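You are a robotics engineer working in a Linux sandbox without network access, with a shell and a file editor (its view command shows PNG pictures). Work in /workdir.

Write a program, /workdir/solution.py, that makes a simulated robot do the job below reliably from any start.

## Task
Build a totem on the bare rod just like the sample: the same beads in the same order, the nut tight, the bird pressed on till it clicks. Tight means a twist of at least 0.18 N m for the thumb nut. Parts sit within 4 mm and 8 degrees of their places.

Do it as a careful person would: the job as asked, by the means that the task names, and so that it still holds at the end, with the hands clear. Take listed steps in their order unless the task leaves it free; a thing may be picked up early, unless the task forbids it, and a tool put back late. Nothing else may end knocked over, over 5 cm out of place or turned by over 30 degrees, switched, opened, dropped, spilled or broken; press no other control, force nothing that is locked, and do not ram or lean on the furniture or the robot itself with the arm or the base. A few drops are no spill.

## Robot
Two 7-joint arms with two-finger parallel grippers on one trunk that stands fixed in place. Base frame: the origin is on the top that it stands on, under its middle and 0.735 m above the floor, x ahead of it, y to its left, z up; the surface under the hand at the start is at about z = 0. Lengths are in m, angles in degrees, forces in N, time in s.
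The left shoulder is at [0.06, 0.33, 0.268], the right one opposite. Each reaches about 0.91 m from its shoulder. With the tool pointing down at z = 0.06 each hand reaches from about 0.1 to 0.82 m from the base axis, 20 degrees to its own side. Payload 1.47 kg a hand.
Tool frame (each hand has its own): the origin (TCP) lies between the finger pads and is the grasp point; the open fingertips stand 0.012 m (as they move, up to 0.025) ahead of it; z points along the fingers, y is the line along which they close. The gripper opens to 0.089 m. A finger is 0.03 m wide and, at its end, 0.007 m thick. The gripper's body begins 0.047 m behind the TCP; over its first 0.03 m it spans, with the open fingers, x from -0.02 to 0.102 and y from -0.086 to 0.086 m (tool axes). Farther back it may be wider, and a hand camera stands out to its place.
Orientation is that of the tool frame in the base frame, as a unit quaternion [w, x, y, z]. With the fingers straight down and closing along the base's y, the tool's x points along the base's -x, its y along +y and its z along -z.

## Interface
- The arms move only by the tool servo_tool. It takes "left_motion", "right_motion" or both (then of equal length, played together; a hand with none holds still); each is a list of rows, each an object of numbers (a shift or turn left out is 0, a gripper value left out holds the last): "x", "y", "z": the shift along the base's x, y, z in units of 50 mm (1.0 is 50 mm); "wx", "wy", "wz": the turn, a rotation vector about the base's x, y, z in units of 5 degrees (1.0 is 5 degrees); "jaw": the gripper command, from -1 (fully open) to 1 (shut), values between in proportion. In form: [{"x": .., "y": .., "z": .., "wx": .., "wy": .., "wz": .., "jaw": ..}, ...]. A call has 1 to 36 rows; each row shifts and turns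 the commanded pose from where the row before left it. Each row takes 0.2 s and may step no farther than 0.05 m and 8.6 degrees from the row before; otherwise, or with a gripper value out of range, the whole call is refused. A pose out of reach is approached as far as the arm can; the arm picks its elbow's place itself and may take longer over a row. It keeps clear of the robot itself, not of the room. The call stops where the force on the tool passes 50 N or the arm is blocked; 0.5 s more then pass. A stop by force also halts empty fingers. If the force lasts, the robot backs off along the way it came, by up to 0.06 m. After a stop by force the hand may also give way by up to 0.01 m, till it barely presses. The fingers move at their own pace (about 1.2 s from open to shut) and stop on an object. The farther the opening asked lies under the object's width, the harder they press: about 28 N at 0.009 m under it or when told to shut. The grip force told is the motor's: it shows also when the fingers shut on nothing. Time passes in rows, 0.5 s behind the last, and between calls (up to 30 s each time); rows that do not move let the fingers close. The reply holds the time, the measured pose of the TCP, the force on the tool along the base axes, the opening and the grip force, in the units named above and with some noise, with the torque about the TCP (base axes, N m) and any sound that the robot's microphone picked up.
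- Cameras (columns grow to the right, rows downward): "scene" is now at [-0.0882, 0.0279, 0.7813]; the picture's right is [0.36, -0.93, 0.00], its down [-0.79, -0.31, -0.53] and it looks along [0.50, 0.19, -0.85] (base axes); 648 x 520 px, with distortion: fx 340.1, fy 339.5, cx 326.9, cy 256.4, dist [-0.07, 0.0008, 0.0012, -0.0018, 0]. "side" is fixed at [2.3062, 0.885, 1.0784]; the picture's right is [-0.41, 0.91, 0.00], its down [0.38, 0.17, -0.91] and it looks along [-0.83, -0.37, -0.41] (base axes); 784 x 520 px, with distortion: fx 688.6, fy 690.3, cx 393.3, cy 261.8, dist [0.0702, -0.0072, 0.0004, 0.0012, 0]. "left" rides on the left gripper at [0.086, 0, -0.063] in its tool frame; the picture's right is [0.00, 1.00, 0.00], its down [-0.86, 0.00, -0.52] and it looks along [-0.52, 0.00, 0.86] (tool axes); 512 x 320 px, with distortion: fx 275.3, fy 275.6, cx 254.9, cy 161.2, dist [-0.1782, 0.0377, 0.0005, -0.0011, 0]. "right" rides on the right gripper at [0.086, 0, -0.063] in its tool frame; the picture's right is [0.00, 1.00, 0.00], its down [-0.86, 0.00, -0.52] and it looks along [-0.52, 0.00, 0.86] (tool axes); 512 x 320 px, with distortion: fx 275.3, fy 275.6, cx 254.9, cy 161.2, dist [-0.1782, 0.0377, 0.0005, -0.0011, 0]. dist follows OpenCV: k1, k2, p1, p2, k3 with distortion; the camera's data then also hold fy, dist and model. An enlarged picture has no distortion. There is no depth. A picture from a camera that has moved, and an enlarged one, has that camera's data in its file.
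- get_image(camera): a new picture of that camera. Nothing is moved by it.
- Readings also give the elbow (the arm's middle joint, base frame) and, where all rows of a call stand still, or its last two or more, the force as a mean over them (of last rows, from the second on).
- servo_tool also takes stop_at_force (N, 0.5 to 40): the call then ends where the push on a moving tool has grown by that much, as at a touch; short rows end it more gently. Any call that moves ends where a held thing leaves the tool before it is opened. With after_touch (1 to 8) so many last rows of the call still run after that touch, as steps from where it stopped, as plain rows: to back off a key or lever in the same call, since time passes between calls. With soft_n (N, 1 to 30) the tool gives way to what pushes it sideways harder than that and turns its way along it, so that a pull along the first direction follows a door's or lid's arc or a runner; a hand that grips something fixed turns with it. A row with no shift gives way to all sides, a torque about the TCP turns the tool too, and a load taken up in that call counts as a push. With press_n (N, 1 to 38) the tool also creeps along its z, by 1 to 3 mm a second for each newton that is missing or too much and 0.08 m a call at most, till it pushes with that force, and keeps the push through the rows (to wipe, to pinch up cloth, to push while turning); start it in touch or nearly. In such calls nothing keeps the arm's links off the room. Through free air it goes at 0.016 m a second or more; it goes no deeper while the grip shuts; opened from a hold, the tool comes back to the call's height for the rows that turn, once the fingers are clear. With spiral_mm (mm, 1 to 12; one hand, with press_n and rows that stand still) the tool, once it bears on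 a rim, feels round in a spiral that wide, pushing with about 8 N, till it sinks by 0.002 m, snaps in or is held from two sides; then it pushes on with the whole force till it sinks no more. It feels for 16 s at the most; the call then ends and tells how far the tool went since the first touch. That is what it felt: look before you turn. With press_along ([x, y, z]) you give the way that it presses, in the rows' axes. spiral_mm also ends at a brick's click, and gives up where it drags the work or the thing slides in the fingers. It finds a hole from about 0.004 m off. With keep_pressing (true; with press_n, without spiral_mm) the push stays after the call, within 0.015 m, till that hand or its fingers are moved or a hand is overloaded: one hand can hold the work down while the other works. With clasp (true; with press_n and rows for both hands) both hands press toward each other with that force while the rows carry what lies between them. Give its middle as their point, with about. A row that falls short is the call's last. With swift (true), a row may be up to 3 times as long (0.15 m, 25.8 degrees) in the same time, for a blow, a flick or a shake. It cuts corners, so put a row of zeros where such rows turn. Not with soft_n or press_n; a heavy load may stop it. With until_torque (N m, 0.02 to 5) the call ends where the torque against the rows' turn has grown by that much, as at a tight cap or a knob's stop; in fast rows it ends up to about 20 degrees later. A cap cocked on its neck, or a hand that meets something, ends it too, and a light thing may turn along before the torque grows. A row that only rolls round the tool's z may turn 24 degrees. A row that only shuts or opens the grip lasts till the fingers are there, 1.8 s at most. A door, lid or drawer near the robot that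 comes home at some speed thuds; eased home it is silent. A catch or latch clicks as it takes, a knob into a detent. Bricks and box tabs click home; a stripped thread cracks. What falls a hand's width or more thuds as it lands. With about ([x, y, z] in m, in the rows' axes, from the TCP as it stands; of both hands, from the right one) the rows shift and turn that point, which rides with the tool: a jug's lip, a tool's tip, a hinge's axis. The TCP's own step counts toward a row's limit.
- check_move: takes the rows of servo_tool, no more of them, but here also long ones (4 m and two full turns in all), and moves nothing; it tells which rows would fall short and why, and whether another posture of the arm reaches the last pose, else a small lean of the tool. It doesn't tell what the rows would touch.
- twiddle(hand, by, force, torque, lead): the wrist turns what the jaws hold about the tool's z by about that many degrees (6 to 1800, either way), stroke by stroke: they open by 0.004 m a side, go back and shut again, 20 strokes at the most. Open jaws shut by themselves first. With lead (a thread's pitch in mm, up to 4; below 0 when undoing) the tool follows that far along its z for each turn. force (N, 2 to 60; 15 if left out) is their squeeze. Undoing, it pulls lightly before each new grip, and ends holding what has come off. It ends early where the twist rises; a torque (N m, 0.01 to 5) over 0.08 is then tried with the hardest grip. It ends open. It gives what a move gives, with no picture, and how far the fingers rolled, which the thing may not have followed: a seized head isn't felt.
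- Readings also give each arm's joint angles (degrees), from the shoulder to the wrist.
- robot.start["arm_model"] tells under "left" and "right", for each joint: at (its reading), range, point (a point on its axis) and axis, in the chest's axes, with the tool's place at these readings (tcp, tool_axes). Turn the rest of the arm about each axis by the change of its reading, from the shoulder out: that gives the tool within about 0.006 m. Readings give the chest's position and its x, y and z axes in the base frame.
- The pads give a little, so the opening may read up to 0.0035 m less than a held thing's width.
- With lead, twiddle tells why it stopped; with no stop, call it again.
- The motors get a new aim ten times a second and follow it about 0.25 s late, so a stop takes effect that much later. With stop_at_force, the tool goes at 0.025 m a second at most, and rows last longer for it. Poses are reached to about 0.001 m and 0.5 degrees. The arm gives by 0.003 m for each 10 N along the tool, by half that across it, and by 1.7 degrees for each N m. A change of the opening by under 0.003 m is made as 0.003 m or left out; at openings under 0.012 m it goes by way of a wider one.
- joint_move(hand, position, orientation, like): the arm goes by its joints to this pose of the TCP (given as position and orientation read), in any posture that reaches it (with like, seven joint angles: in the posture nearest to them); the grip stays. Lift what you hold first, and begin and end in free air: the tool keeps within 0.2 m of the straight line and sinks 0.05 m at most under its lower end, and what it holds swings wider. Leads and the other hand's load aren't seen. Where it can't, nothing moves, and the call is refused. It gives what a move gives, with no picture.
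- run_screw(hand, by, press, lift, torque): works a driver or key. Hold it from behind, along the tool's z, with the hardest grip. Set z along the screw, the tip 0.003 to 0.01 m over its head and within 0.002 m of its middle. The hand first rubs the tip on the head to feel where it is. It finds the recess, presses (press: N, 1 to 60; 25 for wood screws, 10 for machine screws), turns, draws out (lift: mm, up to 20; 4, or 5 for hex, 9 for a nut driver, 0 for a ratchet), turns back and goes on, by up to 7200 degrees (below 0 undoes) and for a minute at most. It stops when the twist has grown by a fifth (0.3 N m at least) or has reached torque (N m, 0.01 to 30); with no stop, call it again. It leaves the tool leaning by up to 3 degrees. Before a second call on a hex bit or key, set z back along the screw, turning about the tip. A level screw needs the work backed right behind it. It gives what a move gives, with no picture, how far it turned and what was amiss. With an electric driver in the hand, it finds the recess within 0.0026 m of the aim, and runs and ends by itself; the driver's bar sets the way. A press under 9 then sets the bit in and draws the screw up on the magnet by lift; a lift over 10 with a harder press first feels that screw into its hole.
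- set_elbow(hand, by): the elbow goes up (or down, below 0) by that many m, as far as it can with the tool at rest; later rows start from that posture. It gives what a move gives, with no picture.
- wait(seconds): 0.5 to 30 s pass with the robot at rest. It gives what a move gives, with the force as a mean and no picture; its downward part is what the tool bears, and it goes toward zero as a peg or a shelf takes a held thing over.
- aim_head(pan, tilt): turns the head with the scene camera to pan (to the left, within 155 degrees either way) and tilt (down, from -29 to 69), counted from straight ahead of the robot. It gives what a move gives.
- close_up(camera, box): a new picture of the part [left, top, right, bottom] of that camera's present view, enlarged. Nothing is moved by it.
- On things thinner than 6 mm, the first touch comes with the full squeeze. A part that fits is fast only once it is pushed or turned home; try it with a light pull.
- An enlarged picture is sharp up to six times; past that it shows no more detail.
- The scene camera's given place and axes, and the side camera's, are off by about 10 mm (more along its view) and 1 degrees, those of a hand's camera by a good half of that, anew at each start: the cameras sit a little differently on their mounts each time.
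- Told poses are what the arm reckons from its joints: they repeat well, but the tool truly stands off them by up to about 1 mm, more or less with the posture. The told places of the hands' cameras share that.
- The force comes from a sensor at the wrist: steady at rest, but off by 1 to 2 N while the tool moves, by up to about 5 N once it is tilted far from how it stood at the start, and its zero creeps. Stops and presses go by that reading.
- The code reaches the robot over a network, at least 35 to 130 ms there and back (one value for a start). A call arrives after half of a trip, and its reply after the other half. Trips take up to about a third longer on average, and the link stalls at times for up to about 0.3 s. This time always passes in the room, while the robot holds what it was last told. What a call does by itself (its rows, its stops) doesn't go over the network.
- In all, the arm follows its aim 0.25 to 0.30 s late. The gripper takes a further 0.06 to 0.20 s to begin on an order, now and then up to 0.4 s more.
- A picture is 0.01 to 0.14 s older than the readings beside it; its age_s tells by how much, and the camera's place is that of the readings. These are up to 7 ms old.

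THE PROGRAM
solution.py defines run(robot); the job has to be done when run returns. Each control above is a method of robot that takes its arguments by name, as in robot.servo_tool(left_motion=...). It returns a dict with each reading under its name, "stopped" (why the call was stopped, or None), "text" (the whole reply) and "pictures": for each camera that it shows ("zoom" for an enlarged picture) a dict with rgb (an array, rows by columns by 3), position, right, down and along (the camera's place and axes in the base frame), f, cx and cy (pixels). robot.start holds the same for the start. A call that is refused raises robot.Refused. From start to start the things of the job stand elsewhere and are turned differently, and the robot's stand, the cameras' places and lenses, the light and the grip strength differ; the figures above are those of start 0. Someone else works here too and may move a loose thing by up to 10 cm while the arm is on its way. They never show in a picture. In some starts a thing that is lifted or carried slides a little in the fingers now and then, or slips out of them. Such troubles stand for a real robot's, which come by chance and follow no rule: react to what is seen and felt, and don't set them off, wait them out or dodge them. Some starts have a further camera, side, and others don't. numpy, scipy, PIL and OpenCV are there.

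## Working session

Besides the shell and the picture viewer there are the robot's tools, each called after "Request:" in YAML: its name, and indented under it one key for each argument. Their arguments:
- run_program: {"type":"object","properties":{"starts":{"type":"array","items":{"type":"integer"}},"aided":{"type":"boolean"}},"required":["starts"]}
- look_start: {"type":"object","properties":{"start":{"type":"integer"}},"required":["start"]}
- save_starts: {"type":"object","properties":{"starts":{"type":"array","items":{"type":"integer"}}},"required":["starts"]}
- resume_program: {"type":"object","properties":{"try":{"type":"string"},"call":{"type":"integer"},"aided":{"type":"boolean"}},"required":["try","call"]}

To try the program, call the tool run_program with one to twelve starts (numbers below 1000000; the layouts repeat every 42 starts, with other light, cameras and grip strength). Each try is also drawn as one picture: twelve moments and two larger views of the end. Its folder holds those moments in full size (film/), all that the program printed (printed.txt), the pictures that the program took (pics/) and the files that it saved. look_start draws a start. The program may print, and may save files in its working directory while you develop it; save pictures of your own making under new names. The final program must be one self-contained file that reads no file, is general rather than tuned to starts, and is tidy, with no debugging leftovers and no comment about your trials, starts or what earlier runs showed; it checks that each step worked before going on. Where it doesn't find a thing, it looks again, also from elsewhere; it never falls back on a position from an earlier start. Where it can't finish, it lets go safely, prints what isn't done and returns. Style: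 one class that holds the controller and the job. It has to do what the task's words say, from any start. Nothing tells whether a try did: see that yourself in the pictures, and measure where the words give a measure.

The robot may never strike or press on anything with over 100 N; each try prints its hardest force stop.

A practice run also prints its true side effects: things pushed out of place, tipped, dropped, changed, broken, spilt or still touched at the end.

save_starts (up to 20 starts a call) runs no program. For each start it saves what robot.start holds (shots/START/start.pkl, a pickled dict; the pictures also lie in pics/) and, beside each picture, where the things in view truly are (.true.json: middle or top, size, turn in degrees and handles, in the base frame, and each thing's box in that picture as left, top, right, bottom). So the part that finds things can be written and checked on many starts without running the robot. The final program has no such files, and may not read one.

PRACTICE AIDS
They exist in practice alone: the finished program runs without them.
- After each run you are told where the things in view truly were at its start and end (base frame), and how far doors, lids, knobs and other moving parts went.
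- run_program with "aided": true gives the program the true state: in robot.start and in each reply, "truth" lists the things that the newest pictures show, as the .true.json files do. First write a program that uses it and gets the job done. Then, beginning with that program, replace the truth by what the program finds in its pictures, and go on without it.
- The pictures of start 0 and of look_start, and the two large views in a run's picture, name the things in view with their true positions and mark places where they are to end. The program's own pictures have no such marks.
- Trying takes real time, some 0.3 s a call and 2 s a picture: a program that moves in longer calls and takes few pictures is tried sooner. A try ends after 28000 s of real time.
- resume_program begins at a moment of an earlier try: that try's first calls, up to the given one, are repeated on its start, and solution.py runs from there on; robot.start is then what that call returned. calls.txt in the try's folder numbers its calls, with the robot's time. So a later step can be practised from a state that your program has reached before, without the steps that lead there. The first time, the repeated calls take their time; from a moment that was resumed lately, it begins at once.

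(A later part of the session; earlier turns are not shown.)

Request:
run_program:
  starts: [124,125,126,127,128,129,130,131,132]

```text
start 124: the program ran to its end; ended at 189 s after 109 calls; force stops 0; side effects: totem teal ball on the floor; picture: runs/058_start124/film.png
truly, at the start (base frame, m): totem stand middle [0.504, 0.158, 0.144], turned 40.0 degrees; ball bead middle [0.384, -0.19, 0.02], turned -23.0 degrees; saucer bead middle [0.627, 0.221, 0.009], turned 46.0 degrees; melon bead middle [0.434, 0.069, 0.018], turned -36.0 degrees; drum bead middle [0.371, 0.132, 0.015], turned -117.0 degrees; diamond bead middle [0.591, 0.362, 0.015], turned 126.0 degrees; bell bead middle [0.689, 0.287, 0.017], turned 107.0 degrees; berry bead middle [0.568, 0.266, 0.014], turned 13.0 degrees; thumb nut middle [0.357, 0.273, 0.007], turned 47.0 degrees; bird finial middle [0.622, 0.083, 0.012], turned -67.0 degrees; sample totem middle [0.397, 0.442, 0.163], turned 15.0 degrees; barrel bead middle [0.361, -0.021, 0.023], turned 45.0 degrees; cone bead middle [0.495, -0.014, 0.016], turned 45.0 degrees
truly, at the end (base frame, m): totem stand middle [0.504, 0.158, 0.144], turned 40.0 degrees; ball bead middle [0.803, -0.399, -0.711], turned -99.0 degrees; saucer bead middle [0.627, 0.221, 0.009], turned 46.0 degrees; melon bead middle [0.434, 0.069, 0.018], turned -36.0 degrees; drum bead middle [0.371, 0.132, 0.015], turned -117.0 degrees; diamond bead middle [0.591, 0.362, 0.015], turned 126.0 degrees; bell bead middle [0.689, 0.287, 0.017], turned 107.0 degrees; berry bead middle [0.568, 0.266, 0.014], turned 13.0 degrees; thumb nut middle [0.357, 0.273, 0.007], turned 47.0 degrees; bird finial middle [0.622, 0.083, 0.012],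 turned -67.0 degrees; sample totem middle [0.397, 0.442, 0.163], turned 15.0 degrees
The ball: the lift was stopped.
The totem is not finished: the ball is nowhere to be seen. Not done: ball, saucer, melon, drum, diamond, bell, berry, nut, bird.

start 125: the program ran to its end; ended at 732 s after 394 calls; force stops 0; side effects: none; picture: runs/058_start125/film.png
truly, at the start (base frame, m): totem stand middle [0.474, 0.163, 0.144], turned 45.0 degrees; ball bead middle [0.24, 0.07, 0.02], turned -118.0 degrees; saucer bead middle [0.537, 0.389, 0.009], turned 68.0 degrees; melon bead middle [0.415, 0.039, 0.018], turned -13.0 degrees; drum bead middle [0.55, 0.272, 0.015], turned 53.0 degrees; diamond bead middle [0.611, 0.208, 0.015], turned -37.0 degrees; bell bead middle [0.678, 0.252, 0.017], turned -66.0 degrees; berry bead middle [0.382, 0.29, 0.014], turned -165.0 degrees; thumb nut middle [0.696, 0.14, 0.007], turned -166.0 degrees; bird finial middle [0.567, 0.078, 0.012], turned -102.0 degrees; sample totem middle [0.309, 0.407, 0.163], turned 33.0 degrees; cone bead middle [0.495, -0.014, 0.016], turned 45.0 degrees; barrel bead middle [0.361, -0.021, 0.023], turned 45.0 degrees
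truly, at the end (base frame, m): totem stand middle [0.474, 0.163, 0.144], turned 45.0 degrees; ball bead middle [0.474, 0.162, 0.065], turned 175.0 degrees; saucer bead middle [0.474, 0.162, 0.094], turned -21.0 degrees; melon bead middle [0.473, 0.162, 0.121], turned -31.0 degrees; drum bead middle [0.474, 0.162, 0.154], turned 96.0 degrees; diamond bead middle [0.474, 0.163, 0.184], turned -39.0 degrees; bell bead middle [0.473, 0.163, 0.216], turned -82.0 degrees; berry bead middle [0.475, 0.163, 0.246], turned 70.0 degrees; thumb nut middle [0.474, 0.163, 0.267], turned -175.0 degrees; bird finial middle [0.475, 0.163, 0.303], turned -139.0 degrees; sample totem middle [0.309, 0.407, 0.163], turned 33.0 degrees

start 126: the program ran to its end; ended at 746 s after 404 calls; force stops 0; side effects: none; picture: runs/058_start126/film.png
truly, at the start (base frame, m): totem stand middle [0.339, 0.158, 0.144], turned -91.0 degrees; ball bead middle [0.47, 0.013, 0.02], turned 29.0 degrees; saucer bead middle [0.477, 0.2, 0.009], turned 7.0 degrees; melon bead middle [0.387, 0.281, 0.018], turned 13.0 degrees; drum bead middle [0.248, -0.004, 0.015], turned -17.0 degrees; diamond bead middle [0.472, 0.111, 0.015], turned -104.0 degrees; bell bead middle [0.552, 0.381, 0.017], turned 34.0 degrees; berry bead middle [0.381, 0.002, 0.014], turned -138.0 degrees; thumb nut middle [0.226, 0.185, 0.007], turned -20.0 degrees; bird finial middle [0.576, 0.155, 0.012], turned 113.0 degrees; barrel bead middle [0.47, -0.06, 0.023], turned 90.0 degrees
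truly, at the end (base frame, m): totem stand middle [0.339, 0.158, 0.144], turned -91.0 degrees; ball bead middle [0.339, 0.158, 0.065], turned 3.0 degrees; saucer bead middle [0.339, 0.158, 0.094], turned 74.0 degrees; melon bead middle [0.339, 0.158, 0.121], turned -146.0 degrees; drum bead middle [0.338, 0.157, 0.154], turned 26.0 degrees; diamond bead middle [0.339, 0.158, 0.184], turned -123.0 degrees; bell bead middle [0.34, 0.158, 0.216], turned 28.0 degrees; berry bead middle [0.339, 0.157, 0.246], turned -173.0 degrees; thumb nut middle [0.339, 0.158, 0.267], turned -117.0 degrees; bird finial middle [0.338, 0.159, 0.303], turned -60.0 degrees

start 127: the program ran to its end; ended at 949 s after 521 calls; force stops 0; side effects: none; picture: runs/058_start127/film.png
truly, at the start (base frame, m): totem stand middle [0.334, 0.339, 0.144], turned 99.0 degrees; ball bead middle [0.47, 0.385, 0.02], turned 126.0 degrees; saucer bead middle [0.377, 0.473, 0.009], turned 20.0 degrees; melon bead middle [0.509, 0.498, 0.018], turned -72.0 degrees; drum bead middle [0.186, 0.327, 0.015], turned -78.0 degrees; diamond bead middle [0.291, 0.175, 0.015], turned 96.0 degrees; bell bead middle [0.489, 0.577, 0.017], turned 14.0 degrees; berry bead middle [0.252, 0.481, 0.014], turned 25.0 degrees; thumb nut middle [0.444, 0.173, 0.007], turned 83.0 degrees; bird finial middle [0.176, 0.477, 0.012], turned 98.0 degrees; sample totem middle [0.048, 0.491, 0.163], turned 125.0 degrees
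truly, at the end (base frame, m): totem stand middle [0.334, 0.339, 0.144], turned 99.0 degrees; ball bead middle [0.334, 0.34, 0.065], turned 120.0 degrees; saucer bead middle [0.335, 0.339, 0.094], turned 11.0 degrees; melon bead middle [0.334, 0.339, 0.121], turned -79.0 degrees; drum bead middle [0.335, 0.338, 0.154], turned 86.0 degrees; diamond bead middle [0.334, 0.339, 0.184], turned 56.0 degrees; bell bead middle [0.335, 0.338, 0.216], turned 26.0 degrees; berry bead middle [0.335, 0.339, 0.246], turned -115.0 degrees; thumb nut middle [0.334, 0.339, 0.267], turned 46.0 degrees; bird finial middle [0.333, 0.338, 0.303], turned 20.0 degrees; sample totem middle [0.048, 0.491, 0.163], turned 125.0 degrees
The saucer: it does not go on the rod.
The melon: it moved, or something is in the way.
The drum: the fingers missed it.

start 128: the program ran to its end; ended at 740 s after 399 calls; force stops 0; side effects: none; picture: runs/058_start128/film.png
truly, at the start (base frame, m): totem stand middle [0.474, 0.163, 0.144], turned 45.0 degrees; ball bead middle [0.431, -0.121, 0.02], turned -68.0 degrees; saucer bead middle [0.602, 0.109, 0.009], turned -16.0 degrees; melon bead middle [0.797, 0.196, 0.018], turned 53.0 degrees; drum bead middle [0.305, 0.126, 0.015], turned -81.0 degrees; diamond bead middle [0.348, 0.202, 0.015], turned -111.0 degrees; bell bead middle [0.692, 0.187, 0.017], turned 179.0 degrees; berry bead middle [0.613, 0.262, 0.014], turned 119.0 degrees; thumb nut middle [0.442, 0.311, 0.007], turned 21.0 degrees; bird finial middle [0.539, 0.409, 0.012], turned -15.0 degrees; sample totem middle [0.333, 0.384, 0.163], turned 67.0 degrees; barrel bead middle [0.361, -0.021, 0.023], turned 45.0 degrees; cone bead middle [0.495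, -0.014, 0.016], turned 45.0 degrees
truly, at the end (base frame, m): totem stand middle [0.474, 0.163, 0.144], turned 45.0 degrees; ball bead middle [0.473, 0.162, 0.065], turned -39.0 degrees; saucer bead middle [0.474, 0.163, 0.094], turned -21.0 degrees; melon bead middle [0.474, 0.162, 0.121], turned -59.0 degrees; drum bead middle [0.473, 0.163, 0.154], turned 114.0 degrees; diamond bead middle [0.473, 0.162, 0.184], turned -126.0 degrees; bell bead middle [0.473, 0.162, 0.216], turned 157.0 degrees; berry bead middle [0.474, 0.163, 0.246], turned 87.0 degrees; thumb nut middle [0.474, 0.163, 0.267], turned -130.0 degrees; bird finial middle [0.473, 0.163, 0.303], turned -20.0 degrees; sample totem middle [0.333, 0.384, 0.163], turned 67.0 degrees

start 129: the program ran to its end; ended at 738 s after 396 calls; force stops 0; side effects: none; picture: runs/058_start129/film.png
truly, at the start (base frame, m): totem stand middle [0.499, 0.217, 0.144], turned -162.0 degrees; ball bead middle [0.414, -0.083, 0.02], turned 111.0 degrees; saucer bead middle [0.437, 0.051, 0.009], turned 170.0 degrees; melon bead middle [0.559, 0.071, 0.018], turned -85.0 degrees; drum bead middle [0.334, 0.071, 0.015], turned 87.0 degrees; diamond bead middle [0.242, -0.004, 0.015], turned 57.0 degrees; bell bead middle [0.7, 0.195, 0.017], turned -143.0 degrees; berry bead middle [0.602, 0.286, 0.014], turned 48.0 degrees; bird finial middle [0.547, -0.064, 0.012], turned -109.0 degrees; sample totem middle [0.344, 0.451, 0.163], turned 58.0 degrees; cone bead middle [0.495, -0.014, 0.016], turned 45.0 degrees; barrel bead middle [0.361, -0.021, 0.023], turned 45.0 degrees
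truly, at the end (base frame, m): totem stand middle [0.499, 0.217, 0.144], turned -162.0 degrees; ball bead middle [0.498, 0.218, 0.065], turned 44.0 degrees; saucer bead middle [0.498, 0.217, 0.094], turned 159.0 degrees; melon bead middle [0.499, 0.217, 0.121], turned 40.0 degrees; drum bead middle [0.499, 0.217, 0.154], turned 25.0 degrees; diamond bead middle [0.498, 0.217, 0.184], turned 103.0 degrees; bell bead middle [0.498, 0.218, 0.216], turned -163.0 degrees; berry bead middle [0.498, 0.217, 0.246], turned 65.0 degrees; thumb nut middle [0.499, 0.217, 0.267], turned 58.0 degrees; bird finial middle [0.5, 0.217, 0.303], turned 180.0 degrees; sample totem middle [0.344, 0.451, 0.163], turned 58.0 degrees

start 130: the program ran to its end; ended at 739 s after 378 calls; force stops 0; side effects: none; picture: runs/058_start130/film.png
truly, at the start (base frame, m): totem stand middle [0.407, 0.183, 0.144], turned 17.0 degrees; ball bead middle [0.292, 0.089, 0.02], turned 14.0 degrees; saucer bead middle [0.504, 0.334, 0.009], turned 120.0 degrees; melon bead middle [0.642, 0.08, 0.018], turned 35.0 degrees; drum bead middle [0.192, 0.074, 0.015], turned 38.0 degrees; diamond bead middle [0.631, 0.254, 0.015], turned -96.0 degrees; bell bead middle [0.695, 0.176, 0.017], turned -94.0 degrees; berry bead middle [0.555, 0.221, 0.014], turned 64.0 degrees; thumb nut middle [0.364, -0.017, 0.007], turned 16.0 degrees; bird finial middle [0.147, 0.005, 0.012], turned 52.0 degrees; sample totem middle [0.348, 0.42, 0.163], turned 80.0 degrees; cone bead middle [0.46, -0.05, 0.016], turned 45.0 degrees; barrel bead middle [0.325, -0.057, 0.023], turned 45.0 degrees
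truly, at the end (base frame, m): totem stand middle [0.407, 0.184, 0.144], turned 17.0 degrees; ball bead middle [0.408, 0.183, 0.065], turned 38.0 degrees; saucer bead middle [0.407, 0.183, 0.094], turned 64.0 degrees; melon bead middle [0.407, 0.183, 0.121], turned -174.0 degrees; drum bead middle [0.407, 0.183, 0.154], turned 48.0 degrees; diamond bead middle [0.408, 0.184, 0.184], turned -167.0 degrees; bell bead middle [0.407, 0.185, 0.216], turned -133.0 degrees; berry bead middle [0.408, 0.183, 0.246], turned 71.0 degrees; thumb nut middle [0.407, 0.184, 0.267], turned -2.0 degrees; bird finial middle [0.408, 0.183, 0.303], turned 161.0 degrees; sample totem middle [0.348, 0.42, 0.163], turned 80.0 degrees

start 131: the program ran to its end; ended at 727 s after 386 calls; force stops 0; side effects: none; picture: runs/058_start131/film.png
truly, at the start (base frame, m): totem stand middle [0.462, 0.167, 0.144], turned 48.0 degrees; ball bead middle [0.664, 0.057, 0.02], turned -71.0 degrees; saucer bead middle [0.308, 0.221, 0.009], turned 130.0 degrees; melon bead middle [0.563, 0.06, 0.018], turned -45.0 degrees; drum bead middle [0.388, -0.089, 0.015], turned -112.0 degrees; diamond bead middle [0.209, 0.042, 0.015], turned 52.0 degrees; bell bead middle [0.629, 0.205, 0.017], turned -11.0 degrees; berry bead middle [0.427, 0.317, 0.014], turned 78.0 degrees; thumb nut middle [0.387, -0.196, 0.007], turned -30.0 degrees; bird finial middle [0.766, 0.176, 0.012], turned -79.0 degrees; sample totem middle [0.37, 0.445, 0.163], turned 33.0 degrees; barrel bead middle [0.361, -0.021, 0.023], turned 45.0 degrees; cone bead middle [0.495, -0.014, 0.016], turned 45.0 degrees
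truly, at the end (base frame, m): totem stand middle [0.462, 0.167, 0.144], turned 48.0 degrees; ball bead middle [0.463, 0.166, 0.065], turned 29.0 degrees; saucer bead middle [0.461, 0.168, 0.094], turned 83.0 degrees; melon bead middle [0.462, 0.166, 0.121], turned 100.0 degrees; drum bead middle [0.462, 0.166, 0.154], turned -112.0 degrees; diamond bead middle [0.462, 0.166, 0.184], turned 90.0 degrees; bell bead middle [0.462, 0.166, 0.216], turned 9.0 degrees; berry bead middle [0.461, 0.167, 0.246], turned 63.0 degrees; thumb nut middle [0.462, 0.167, 0.267], turned -43.0 degrees; bird finial middle [0.461, 0.167, 0.303], turned -20.0 degrees; sample totem middle [0.37, 0.445, 0.163], turned 33.0 degrees

start 132: the program ran to its end; ended at 730 s after 387 calls; force stops 0; side effects: none; picture: runs/058_start132/film.png
truly, at the start (base frame, m): totem stand middle [0.476, 0.302, 0.144], turned 152.0 degrees; ball bead middle [0.703, 0.175, 0.02], turned 33.0 degrees; saucer bead middle [0.674, 0.316, 0.009], turned -35.0 degrees; melon bead middle [0.595, 0.2, 0.018], turned 50.0 degrees; drum bead middle [0.25, 0.089, 0.015], turned 9.0 degrees; diamond bead middle [0.4, 0.155, 0.015], turned -50.0 degrees; bell bead middle [0.759, 0.232, 0.017], turned -142.0 degrees; berry bead middle [0.579, 0.432, 0.014], turned 31.0 degrees; thumb nut middle [0.357, 0.067, 0.007], turned -23.0 degrees; bird finial middle [0.537, 0.153, 0.012], turned 137.0 degrees; sample totem middle [0.401, 0.495, 0.163], turned 29.0 degrees; barrel bead middle [0.396, 0.014, 0.023], turned 45.0 degrees; cone bead middle [0.53, 0.021, 0.016], turned 45.0 degrees
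truly, at the end (base frame, m): totem stand middle [0.476, 0.302, 0.144], turned 152.0 degrees; ball bead middle [0.477, 0.302, 0.065], turned 117.0 degrees; saucer bead middle [0.476, 0.302, 0.094], turned 36.0 degrees; melon bead middle [0.476, 0.301, 0.121], turned 141.0 degrees; drum bead middle [0.477, 0.302, 0.154], turned 67.0 degrees; diamond bead middle [0.476, 0.302, 0.184], turned -21.0 degrees; bell bead middle [0.476, 0.302, 0.216], turned 162.0 degrees; berry bead middle [0.476, 0.301, 0.246], turned -8.0 degrees; thumb nut middle [0.476, 0.302, 0.267], turned -66.0 degrees; bird finial middle [0.477, 0.302, 0.303], turned -160.0 degrees; sample totem middle [0.401, 0.495, 0.163], turned 29.0 degrees
The saucer: it moved, or something is in the way.
```

```bash
cd /workdir/runs/058_start124; ls; ls pics | head -80; cut -c1-260 calls.txt | sed -n 40,110p
```

```text
calls.txt
film
film.png
pics
printed.txt
solution.py
000_left.json
000_left.png
000_right.json
000_right.png
000_scene.json
000_scene.png
000_side.json
000_side.png
006_right.json
006_right.png
011_right.json
011_right.png
020_left.json
020_left.png
025_left.json
025_left.png
029_left.json
029_left.png
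032_left.json
032_left.png
040_right.json
040_right.png
045_right.json
045_right.png
049_right.json
049_right.png
057_left.json
057_left.png
061_left.json
061_left.png
064_left.json
064_left.png
068_left.json
068_left.png
070_left.json
070_left.png
075_left.json
075_left.png
079_left.json
079_left.png
082_left.json
082_left.png
087_left.json
087_left.png
089_left.json
089_left.png
091_left.json
091_left.png
095_left.json
095_left.png
098_left.json
098_left.png
103_left.json
103_left.png
106_left.json
106_left.png
109_left.json
109_left.png
115_right.json
115_right.png
117_right.json
117_right.png
119_right.json
119_right.png
122_right.json
122_right.png
125_right.json
125_right.png
127_right.json
127_right.png
40 82.5 s joint_move
41 84.1 s joint_move
42 86.3 s joint_move
43 89.9 s joint_move
44 92.0 s joint_move
45 92.1 s get_image
46 94.5 s joint_move
47 97.0 s joint_move
48 97.1 s get_image
49 99.3 s joint_move
50 101.3 s joint_move
51 101.4 s get_image
52 106.4 s joint_move
53 108.4 s joint_move
54 108.5 s get_image
55 110.0 s joint_move
56 110.1 s get_image
57 112.5 s servo_tool
58 114.9 s joint_move
59 116.6 s joint_move
60 116.7 s get_image
61 117.6 s servo_tool
62 120.3 s servo_tool
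63 120.4 s get_image
64 122.5 s servo_tool
65 123.9 s servo_tool
66 124.0 s get_image
67 125.3 s servo_tool
68 127.9 s wait
69 129.5 s joint_move
70 129.6 s get_image
71 130.6 s joint_move
72 130.7 s get_image
73 133.4 s joint_move
74 133.5 s get_image
75 135.7 s joint_move
76 137.6 s joint_move
77 137.7 s get_image
78 139.4 s joint_move
79 140.8 s joint_move
80 140.9 s get_image
81 144.6 s joint_move
82 147.0 s joint_move
83 149.5 s joint_move
84 149.6 s get_image
85 154.2 s joint_move
86 154.3 s get_image
87 158.3 s joint_move
88 159.6 s joint_move
89 159.7 s get_image
90 161.8 s joint_move
91 163.2 s joint_move
92 166.1 s joint_move
93 167.4 s joint_move
94 167.5 s get_image
95 169.7 s joint_move
96 169.8 s get_image
97 171.2 s joint_move
98 171.3 s get_image
99 174.7 s joint_move
100 174.8 s get_image
101 176.4 s joint_move
102 177.8 s joint_move
103 177.8 s get_image
104 180.5 s joint_move
105 180.6 s get_image
106 185.1 s joint_move
107 186.7 s joint_move
108 188.0 s joint_move
109 189.3 s joint_move
```

View /workdir/runs/058_start124/film.png

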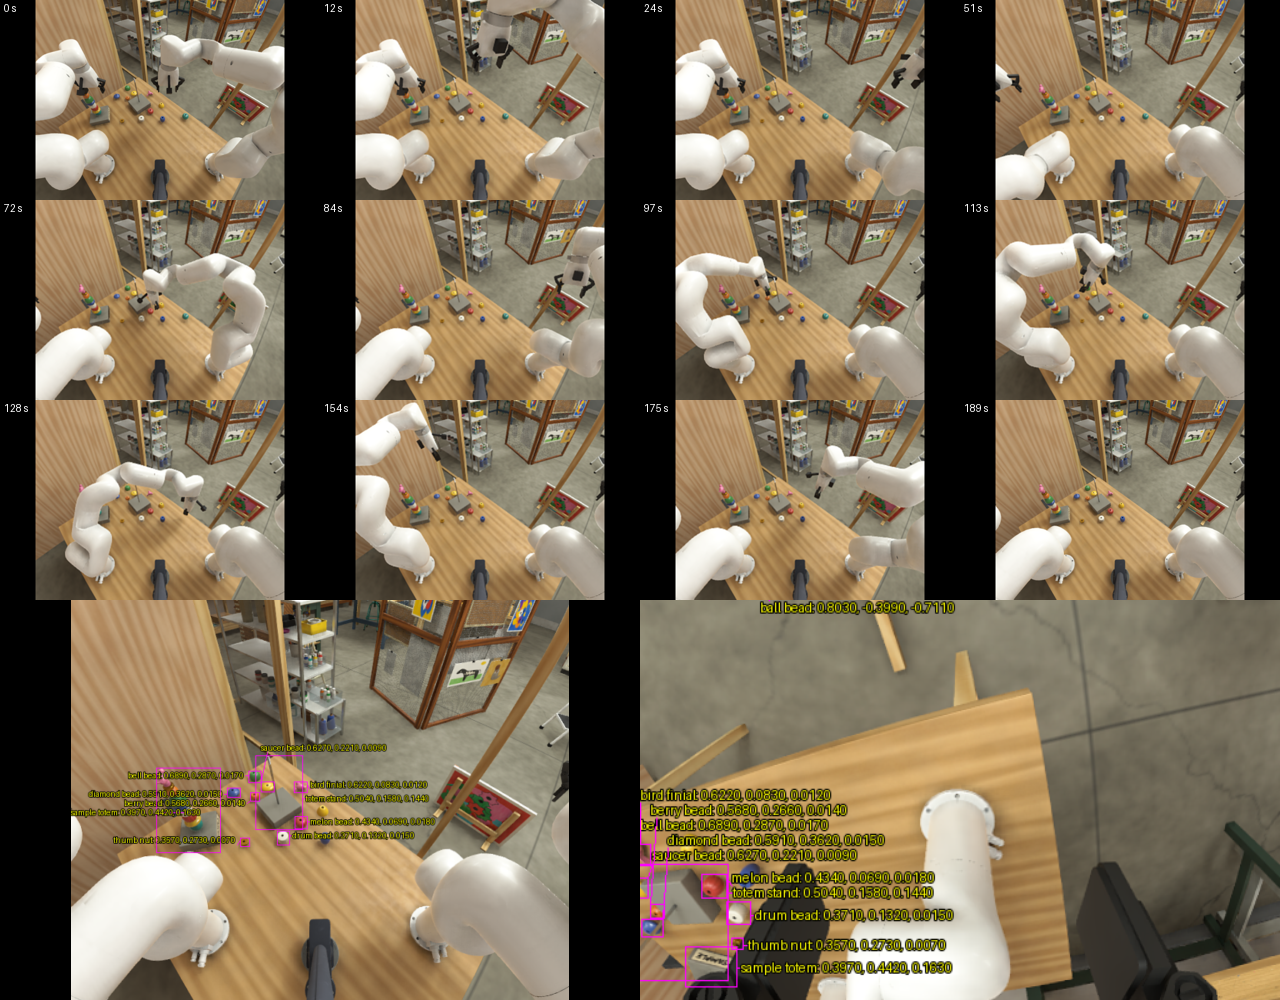

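```bash
cd /workdir/dev; ls . parts; cat setb.py; cat dbg.py; cat r_all.py; cat mk.sh; cat sub.py
```

```text
.:
abort.py
aid.py
birdfit.py
brief.py
data.py
dbg.py
diag.py
e.py
fake.py
feas.py
kin.py
last.py
lay.py
mk.sh
mont.py
mounts.pkl
moved.py
old
parts
r_all.py
r_drop.py
r_flip.py
r_sv.py
r_sw.py
r_x.py
reach.py
setb.py
shape
shifts.py
sub.py
summ.py
t.py
t2.py
t3.py
xlib.py

parts:
10_head.py
15_kinds.py
20_link.py
30_kin.py
35_shapes.py
40_sight.py
50_job.py
90_run.py
"""pictures before and after each setback with a load (wait call) of a final-build run"""
import cv2,glob,os,sys,numpy as np
rows=[]
for d in sorted(glob.glob(f'/workdir/runs/{sys.argv[1]}_*')):
    L=[l.split() for l in open(d+'/calls.txt')]
    F=[f for f in sorted(glob.glob(d+'/pics/*.png')) if not os.path.basename(f).startswith('000')]
    P=dict(zip([int(l[0]) for l in L if l[-1]=='get_image'],F))
    for w in [int(l[0]) for l in L if l[-1]=='wait']:
        tiles=[]
        for c in [c for c in P if c<=w][-1:]+[c for c in P if c>w][:3]:
            im=cv2.resize(cv2.imread(P[c]),(320,200)); cv2.putText(im,f'{d.split("start")[1]}:{c}',(4,18),0,.6,(0,0,255),2); tiles.append(im)
        rows.append(np.hstack(tiles))
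cv2.imwrite('/tmp/m.png',np.vstack(rows)); print(len(rows))


import pickle, os, time, traceback
np.set_printoptions(precision=4,suppress=True,linewidth=200)
SHORT={'totem':'stand','thumb':'nut'}
class Dbg(TotemBuilder):
    calls=0; shots=0; verbose=False; saving=True; truth={}
    def __init__(s,robot,resume=None):
        s.logf=open('log.txt','w'); s.cpu=time.process_time()
        if resume:
            s.__dict__.update(pickle.load(open(resume,'rb'))); s.robot=robot; s.kinds=s.catalogue()
            for t in [*s.things.values(),*filter(None,s.held.values())]: t.kind=s.kinds[t.kind.name]
            s.snapped=False
            if 'left_position' in robot.start: s.state=robot.start
        else: super().__init__(robot); s.truth={}; s.learn(robot.start)
    def log(s,*a): print('[%d %.0f]'%(s.calls,s.state['t']),*a,file=s.logf,flush=True)
    def brain(s): 
        d={k:v for k,v in s.__dict__.items() if k not in('robot','logf','cpu')}; d['state']={k:v for k,v in s.state.items() if k!='pictures'}; return d
    def keep(s,name):
        pickle.dump(s.brain(),open(f'{s.calls}_{name}.ckpt','wb')); s.log('==== CKPT',name,'cpu %.0f'%(time.process_time()-s.cpu))
    def learn(s,r):
        s.truth={**s.truth,**{SHORT.get(t['name'].split()[0],t['name'].split()[0]):t for t in r.get('truth',[])}}
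    def true(s,n):
        t=s.truth.get(n)
        if not t: return None
        p=np.array(t['centre'],float)
        if n in('stand','sample'): p[2]=0
        return p
    def err(s,n,p):
        return '' if s.true(n) is None else 'err %s tilt %s'%(((p-s.true(n))*1000).round(1),s.truth[n]['tilt'])
    def command(s,control,**a):
        s.calls+=1
        try: r=super().command(control,**a)
        except s.robot.Refused as e: s.log('REFUSED',control,e); raise
        std=('stopped in row','stops so far','hardest press','t:','left_','right_','chest','head pan','left joints allow','right joints allow','truth','The force is a mean','force mean')
        extra=[l for l in r['text'].split('\n') if not l.startswith(std)]
        h=a.get('hand','right' if 'right_motion' in a else 'left')
        if control=='joint_move' and np.abs(np.subtract(r[h+'_joint angles'],a['like'])).max()>15: s.log('ASTRAY',np.round(a['like']),np.round(r[h+'_joint angles']))
        if s.verbose or extra or r['stopped']: s.log('  ',control[:5],h[0],r[h+'_position'],'F',r[h+'_wrist_force'],'T',r[h+'_ft_torque'],'o',r[h+'_opening'],r[h+'_grasp_force'],(r['stopped'] or '').replace('the force on the tool changed by as much as was asked; the commanded pose now lies on the row\'s line, as far along as the tool got','FORCE'),extra or '')
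        return r
    def look(s,hand):
        s.calls+=1; r=s.robot.get_image(camera=hand); s.learn(r); pic=r['pictures'][hand]
        if s.saving: pickle.dump((pic,s.brain(),hand),open(f'v{s.calls}.pkl','wb'))
        v=s.develop(hand,pic); v.call=s.calls; return v
    def survey(s):
        super().survey(); s.log('survey',' '.join('%s %.2f'%(n[:4],t.score)+('' if s.true(n) is None else '/%.0f'%(1000*np.linalg.norm((t.position-s.true(n))[:2]))) for n,t in s.things.items()),'MISSING',set(s.kinds)-set(s.things)-{'rod','slim nut'},[(m[:3]*1000).round(1) for m in s.mounts.values()])
    def read_totem(s,t,v):
        r=super().read_totem(t,v); s.log('read',v.call,' '.join(r)); return r
    def mount(s,n): s.keep(n); return super().mount(n)
    def tighten(s): s.keep('tighten'); return super().tighten()
    def search(s,n,*a):
        s.keep('search'); r=super().search(n,*a); t=s.things.get(n); s.log('FOUND',n,'on rod' if t is None else (t.position,t.axes[:,2],round(t.score,2),s.err(n,t.position))); return r
    def approach(s,n,*a):
        t0=time.process_time(); h=super().approach(n,*a); R=s.pose(h)[1]; s.log('approach',n,h,'tilt %.0f'%np.degrees(np.arcsin(-R[2,0])),'cpu %.0f'%(time.process_time()-t0)); return h
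    def best_fit(s,*a,**k):
        s.fit=super().best_fit(*a,**k); return s.fit
    def confirm(s,n,v,*a):
        r=super().confirm(n,v,*a); 
        if not r or s.fit.score<.55: s.log('  confirm',n,v[-1].call,r,'%.2f'%s.fit.score,s.err(n,s.fit.position))
        return r
    def load_slid(s,h,v):
        w=s.carried(h); 
        try: return super().load_slid(h,v)
        finally: s.log('  load',v.call,'%.2f'%s.fit.score,'slide %.1f'%((s.fit.position-w.position)[2]*1000),'turn %.1f'%np.degrees(np.arccos(min(1,s.fit.axes[:,2]@w.axes[:,2]))),'o',s.opening(h),s.state[h+'_grasp_force'],s.err(w.kind.name,s.carried(h).position))
    def thread(s,h): s.keep('thread'); return super().thread(h)
    def rod_tip(s,v):
        t=super().rod_tip(v); h=v[0].hand; c=s.carried(h); R=s.pose(h)[1]; x=''
        if t is not None and s.true('stand') is not None: x='err %s REL(tool) %s'%(((t-s.true('stand')-[0,0,.288])*1000).round(1),(((t-s.true('stand')-[0,0,.288])-(c.position-s.true(c.kind.name)))@R*1000).round(1))
        s.log('  tip',v[0].call,'%.2f'%s.fit.score,None if t is None else ((t-s.things['stand'].position-[0,0,.288])*1000).round(1),'lean %.0f'%np.degrees(np.arctan2(-R[2,0],-R[2,2])),x); return t
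    def swivel(s,h,w,*a): super().swivel(h,w,*a); s.log('  swivel %.0f'%np.degrees(np.linalg.norm(w)),s.force(h),s.torque(h))
    def let_go(s,h,o):
        if s.held[h]: R=s.pose(h)[1]; s.log('  let go, above seat %.0f'%((s.carried(h).position[2]-s.seat(s.held[h].kind.name))*1000),'lean %.0f'%np.degrees(np.arctan2(-R[2,0],-R[2,2])),'F',s.force(h))
        return super().let_go(h,o)
    def on_rod(s,n,v):
        z=s.seat(n); r=super().on_rod(n,v); s.log('  on_rod',n,v.call,r,'%.2f'%s.fit.score,((s.fit.position-s.things['stand'].position-[0,0,z])*1000).round(1)); return r
    def press_bird(s): s.keep('press'); s.log('snapped',s.snapped); return super().press_bird()
    def lost(s,n,t): s.log('TROUBLE',t); return super().lost(n,t)
    def go(s,h,*a,**k):
        r=super().go(h,*a,**k)
        if r is not None and s.care<1: s.log('TIGHT',k.get('work'),np.degrees(s.joints(h)).round())
        return r
    def options(s,*a,care=1,**k): s.care=care; return super().options(*a,care=care,**k)
    def require(s,c,t):
        if not c: s.log('TROUBLE',t)
        return super().require(c,t)
    def work(s):
        try: super().work()
        finally: s.log('end cpu %.0f'%(time.process_time()-s.cpu))
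    def caught(s,h):
        v=s.verbose; s.verbose=True; r=super().caught(h); s.verbose=v; s.log('  caught',r); return r
    def press(s,h,*a):
        z=s.pose(h)[0][2]; super().press(h,*a); s.log('  pressed %.1f'%((z-s.pose(h)[0][2])*1000),s.force(h),s.snapped)
    def nudge(s,n):
        s.keep('nudge'); v=s.verbose; s.verbose=True; s.log('NUDGE',n,s.things[n].position); super().nudge(n); s.verbose=v
def run(robot): Dbg(robot).work()
#!/bin/bash
cd /workdir/dev; cat parts/[0-8]*.py "$@" > ../solution.py
import glob
def sub(a,b,n=1):
    hits=[p for p in sorted(glob.glob('/workdir/dev/parts/*.py')) if a in open(p).read()]
    assert len(hits)==1,(hits,a); s=open(hits[0]).read(); assert n==0 or s.count(a)==1,('many',a); open(hits[0],'w').write(s.replace(a,b))
def method(name,text):
    """replace a whole method (with its decorator)"""
    import re
    for p in sorted(glob.glob('/workdir/dev/parts/*.py')):
        s=open(p).read(); m=re.search(r'(    @staticmethod\n)?    def %s\(.*?\n(?=\n    (@|def |# -)|\Z)'%name,s,re.S)
        if m: open(p,'w').write(s[:m.start()]+text+s[m.end()+(0 if text else 1):]); return
    raise KeyError(name)
```

```bash
cd /workdir/runs/058_start124; python - <<'E'
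import cv2,numpy as np
n=['064','068','070','075','079','082']
import glob
F=[f for f in sorted(glob.glob('pics/*.png')) if not f.startswith('pics/000')]
L=[l.split() for l in open('calls.txt')]
P=dict(zip([int(l[0]) for l in L if l[-1]=='get_image'],F))
ims=[]
for c in (60,63,66,70,72,74):
    im=cv2.imread(P[c]); cv2.putText(im,str(c),(4,20),0,.7,(0,0,255),2); ims.append(im)
cv2.imwrite('/tmp/m.png',np.vstack([np.hstack(ims[:3]),np.hstack(ims[3:])]))
E
cat > /workdir/solution.py <<'E'
def run(robot):
    print(robot.start["text"])
    r=robot.servo_tool(left_motion=[{"z":0.08/3/0.05}]*3)
    print(r["text"])
E
cat /workdir/dev/r_drop.py
```

```text
class Drop(Dbg):
    """lets each thing fall once from a tilted hand, to exercise the recovery"""
    gaps=False
    def fetch(s,n,**k):
        h=super().fetch(n,**k)
        if n in s.todo:
            s.todo.remove(n); R=s.pose(h)[1]; a=s.rng.uniform(0,2*np.pi); ang=s.rng.uniform(.5,1.0)
            load=s.held[h]; p=s.pose(h)[0]
            for k in range(12):
                a+=.5; R2=Rotation.from_rotvec(ang*np.array([np.cos(a),np.sin(a),0])).as_matrix()@R
                path,able=s.follow(h,s.joints(h)[None],p[None]-[0,0,.02],R2[None])
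                if able[0] and s.slack(h,path).min()>0 and s.clearance(h,path,load=load).min()>0: s.move(h,p-[0,0,.02],R2); break
            s.grip(h,s.opening(h)+.02); s.log('LAYING',n,k); raise RuntimeError('dropped for the test')
        return h
    def on_rod(s,n,v):
        t=s.truth.get(n)
        if s.gaps and t and np.linalg.norm((t['centre']-s.things['stand'].position)[:2])<.005: s.threaded.append(n); return True
        return super().on_rod(n,v)
    def tighten(s): s.things['stand']; s.log('LAID nut',s.truth['nut']['centre'],s.truth['nut']['tilt']); s.gaps or super().tighten()
    def mount(s,n):
        try: super().mount(n)
        except (RuntimeError,LookupError) as e: s.log('TROUBLE END',e); s.gaps=True; s.threaded.append(n)
def run(robot):
    s=Drop(robot); s.rng=np.random.default_rng(int(robot.start['left_position'][0]*10000)); s.todo='ball saucer melon drum diamond bell berry nut bird'.split(); s.work()
```

View /tmp/m.png

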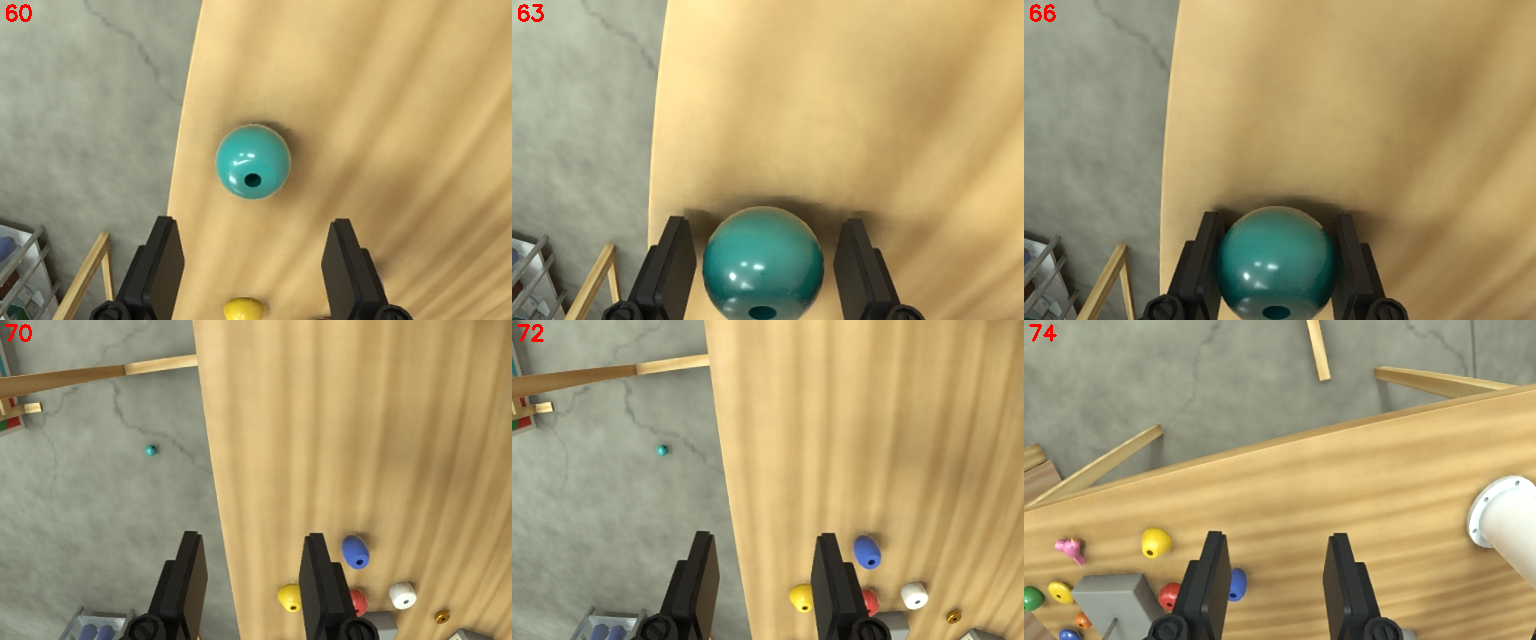

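Request:
resume_program:
  try: "058_start124"
  call: 65

```text
start 124: the program ran to its end; ended at 125 s after 1 calls; force stops 0; side effects: totem teal ball on the floor; picture: runs/059_start124/film.png
truly, at the start (base frame, m): totem stand middle [0.504, 0.158, 0.144], turned 40.0 degrees; ball bead middle [0.384, -0.19, 0.02], turned -23.0 degrees; saucer bead middle [0.627, 0.221, 0.009], turned 46.0 degrees; melon bead middle [0.434, 0.069, 0.018], turned -36.0 degrees; drum bead middle [0.371, 0.132, 0.015], turned -117.0 degrees; diamond bead middle [0.591, 0.362, 0.015], turned 126.0 degrees; bell bead middle [0.689, 0.287, 0.017], turned 107.0 degrees; berry bead middle [0.568, 0.266, 0.014], turned 13.0 degrees; thumb nut middle [0.357, 0.273, 0.007], turned 47.0 degrees; bird finial middle [0.622, 0.083, 0.012], turned -67.0 degrees; sample totem middle [0.397, 0.442, 0.163], turned 15.0 degrees; barrel bead middle [0.361, -0.021, 0.023], turned 45.0 degrees; cone bead middle [0.495, -0.014, 0.016], turned 45.0 degrees
truly, at the end (base frame, m): totem stand middle [0.504, 0.158, 0.144], turned 40.0 degrees; ball bead middle [0.455, -0.238, -0.01], turned 130.0 degrees; saucer bead middle [0.627, 0.221, 0.009], turned 46.0 degrees; melon bead middle [0.434, 0.069, 0.018], turned -36.0 degrees; drum bead middle [0.371, 0.132, 0.015], turned -117.0 degrees; diamond bead middle [0.591, 0.362, 0.015], turned 126.0 degrees; bell bead middle [0.689, 0.287, 0.017], turned 107.0 degrees; berry bead middle [0.568, 0.266, 0.014], turned 13.0 degrees; thumb nut middle [0.357, 0.273, 0.007], turned 47.0 degrees; bird finial middle [0.622, 0.083, 0.012], turned -67.0 degrees; barrel bead middle [0.361, -0.021, 0.023], turned 45.0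 degrees; cone bead middle [0.495, -0.014, 0.016], turned 45.0 degrees
t: 123.9
left_position: [0.3841, -0.1894, 0.0257]
left_orientation: [0.001, -0.501, 0.866, 0.005]
left_wrist_force: [0.1, -0.1, 0.4]
left_mean force: [0.07, -0.09, 0.33]
left_ft_torque: [0.02, 0.01, 0.0]
left_opening: 0.0471
left_grasp_force: 17.4
left_joint angles: [29.4, 49.4, 37.1, 89.3, -34.7, 53.9, -41.7]
left_elbow: [0.2619, 0.18, 0.4272]
right_position: [0.186, -0.5463, 0.4201]
right_orientation: [-0.001, 0.866, -0.501, 0.0]
right_wrist_force: [-0.5, -0.1, 0.6]
right_mean force: [-0.36, -0.18, 0.35]
right_ft_torque: [0.03, -0.07, 0.0]
right_opening: 0.0887
right_grasp_force: 0.0
right_joint angles: [-59.5, -39.9, -0.2, 119.1, 0.0, 100.8, 0.4]
right_elbow: [-0.0148, -0.2029, 0.5261]
left joints allow a turn about the tool's z of: [140.0, -260.0]
chest position: [-0.0001, -0.0, 0.268]
chest axes: [[1.0, 0.0, 0.0], [0.0, 1.0, 0.0], [0.0, 0.0, 1.0]]
head pan, tilt: [-0.3, 50.5]
t: 125.2
left_position: [0.3842, -0.1896, 0.1064]
left_orientation: [0.0, -0.501, 0.866, 0.006]
left_wrist_force: [0.0, -0.1, 0.0]
left_ft_torque: [0.02, 0.0, 0.0]
left_opening: 0.0428
left_grasp_force: 0.0
left_joint angles: [27.6, 42.4, 40.7, 87.3, -29.8, 62.3, -44.6]
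left_elbow: [0.2451, 0.194, 0.458]
right_position: [0.1861, -0.5463, 0.4201]
right_orientation: [-0.001, 0.866, -0.501, 0.0]
right_wrist_force: [-0.4, -0.1, 0.3]
right_ft_torque: [0.02, -0.06, 0.0]
right_opening: 0.0887
right_grasp_force: 0.0
right_joint angles: [-59.5, -39.9, -0.2, 119.1, 0.0, 100.8, 0.4]
right_elbow: [-0.0148, -0.2029, 0.5261]
left joints allow a turn about the tool's z of: [140.0, -240.0]
chest position: [-0.0001, -0.0, 0.268]
chest axes: [[1.0, 0.0, 0.0], [0.0, 1.0, 0.0], [0.0, 0.0, 1.0]]
head pan, tilt: [-0.3, 50.5]
stopped in row 3 (left hand): the held thing left the tool; the commanded pose is now the measured one
```

```bash
cat > /workdir/solution.py <<'E'
import numpy as np
def ball(robot):
    r=robot.get_image(camera="scene")
    print(r.get("t"),[(t["centre"],t.get("tilt")) for t in r["truth"] if "ball" in t["name"]])
def run(robot):
    r=robot.servo_tool(left_motion=[{"jaw":1-2*0.0458/0.0888}])
    print(r["left_opening"],r["left_grasp_force"])
    r=robot.servo_tool(left_motion=[{"z":0.08/3/0.05}]*3)
    print(r["t"],r["stopped"],r["left_opening"],r["left_grasp_force"])
    ball(robot); ball(robot); robot.wait(seconds=2); ball(robot)
E
cd /workdir/runs/058_start127; awk '{print $1,$2,$4}' calls.txt | sed -n 84,260p | awk '{printf "%s:%s%s ", $1, substr($3,1,1), ($3=="get_image"?"("$2")":"")}'
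```

```text
84:g(149.8) 85:j 86:j 87:g(153.3) 88:s 89:g(154.8) 90:s 91:s 92:s 93:s 94:s 95:s 96:s 97:s 98:s 99:s 100:s 101:s 102:s 103:s 104:g(180.2) 105:s 106:j 107:j 108:g(185.3) 109:s 110:s 111:g(188.9) 112:s 113:s 114:g(192.4) 115:s 116:g(193.8) 117:j 118:j 119:g(197.2) 120:s 121:g(198.7) 122:j 123:g(201.6) 124:s 125:g(202.8) 126:j 127:g(204.8) 128:s 129:g(206.7) 130:j 131:g(209.5) 132:s 133:g(211.5) 134:j 135:g(213.4) 136:s 137:g(214.7) 138:w 139:j 140:j 141:s 142:s 143:s 144:j 145:g(229.0) 146:j 147:g(231.2) 148:s 149:j 150:g(234.5) 151:s 152:s 153:g(238.1) 154:s 155:s 156:g(241.6) 157:s 158:g(243.0) 159:j 160:j 161:g(246.5) 162:s 163:g(247.6) 164:s 165:s 166:s 167:s 168:s 169:s 170:s 171:s 172:s 173:s 174:g(268.6) 175:s 176:j 177:j 178:g(273.9) 179:s 180:s 181:g(277.6) 182:s 183:j 184:g(281.3) 185:j 186:j 187:g(286.9) 188:s 189:j 190:g(291.5) 191:s 192:s 193:g(295.1) 194:s 195:s 196:g(298.6) 197:s 198:g(299.9) 199:j 200:j 201:g(303.7) 202:s 203:g(304.8) 204:s 205:s 206:s 207:s 208:s 209:s 210:s 211:s 212:s 213:s 214:s 215:g(326.9) 216:j 217:j 218:j 219:s 220:j 221:j 222:j 223:j 224:j 225:g(350.8) 226:s 227:s 228:g(353.4) 229:s 230:s 231:g(356.2) 232:s 233:s 234:j 235:j 236:j 237:j 238:j 239:g(374.2) 240:j 241:j 242:j 243:j 244:j 245:j 246:j 247:g(385.2) 248:s 249:j 250:j 251:j 252:j 253:j 254:j 255:j 256:j 257:j 258:j 259:j 260:s 
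```

Request:
resume_program:
  try: "058_start124"
  call: 64
  aided: true

```text
start 124: the program ran to its end; ended at 128 s after 6 calls; force stops 0; side effects: totem teal ball is still touched; picture: runs/060_start124/film.png
truly, at the start (base frame, m): totem stand middle [0.504, 0.158, 0.144], turned 40.0 degrees; ball bead middle [0.384, -0.19, 0.02], turned -23.0 degrees; saucer bead middle [0.627, 0.221, 0.009], turned 46.0 degrees; melon bead middle [0.434, 0.069, 0.018], turned -36.0 degrees; drum bead middle [0.371, 0.132, 0.015], turned -117.0 degrees; diamond bead middle [0.591, 0.362, 0.015], turned 126.0 degrees; bell bead middle [0.689, 0.287, 0.017], turned 107.0 degrees; berry bead middle [0.568, 0.266, 0.014], turned 13.0 degrees; thumb nut middle [0.357, 0.273, 0.007], turned 47.0 degrees; bird finial middle [0.622, 0.083, 0.012], turned -67.0 degrees; sample totem middle [0.397, 0.442, 0.163], turned 15.0 degrees; barrel bead middle [0.361, -0.021, 0.023], turned 45.0 degrees; cone bead middle [0.495, -0.014, 0.016], turned 45.0 degrees
truly, at the end (base frame, m): totem stand middle [0.504, 0.158, 0.144], turned 40.0 degrees; ball bead middle [0.383, -0.19, 0.1], turned -23.0 degrees; saucer bead middle [0.627, 0.221, 0.009], turned 46.0 degrees; melon bead middle [0.434, 0.069, 0.018], turned -36.0 degrees; drum bead middle [0.371, 0.132, 0.015], turned -117.0 degrees; diamond bead middle [0.591, 0.362, 0.015], turned 126.0 degrees; bell bead middle [0.689, 0.287, 0.017], turned 107.0 degrees; berry bead middle [0.568, 0.266, 0.014], turned 13.0 degrees; thumb nut middle [0.357, 0.273, 0.007], turned 47.0 degrees; bird finial middle [0.622, 0.083, 0.012], turned -67.0 degrees; barrel bead middle [0.361, -0.021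, 0.023], turned 45.0 degrees; cone bead middle [0.495, -0.014, 0.016], turned 45.0 degrees
0.0471 16.0
125.2 None 0.0471 27.6
None [([0.383, -0.189, 0.1], 0)]
None [([0.383, -0.19, 0.1], 0)]
None [([0.383, -0.19, 0.1], 0)]
```

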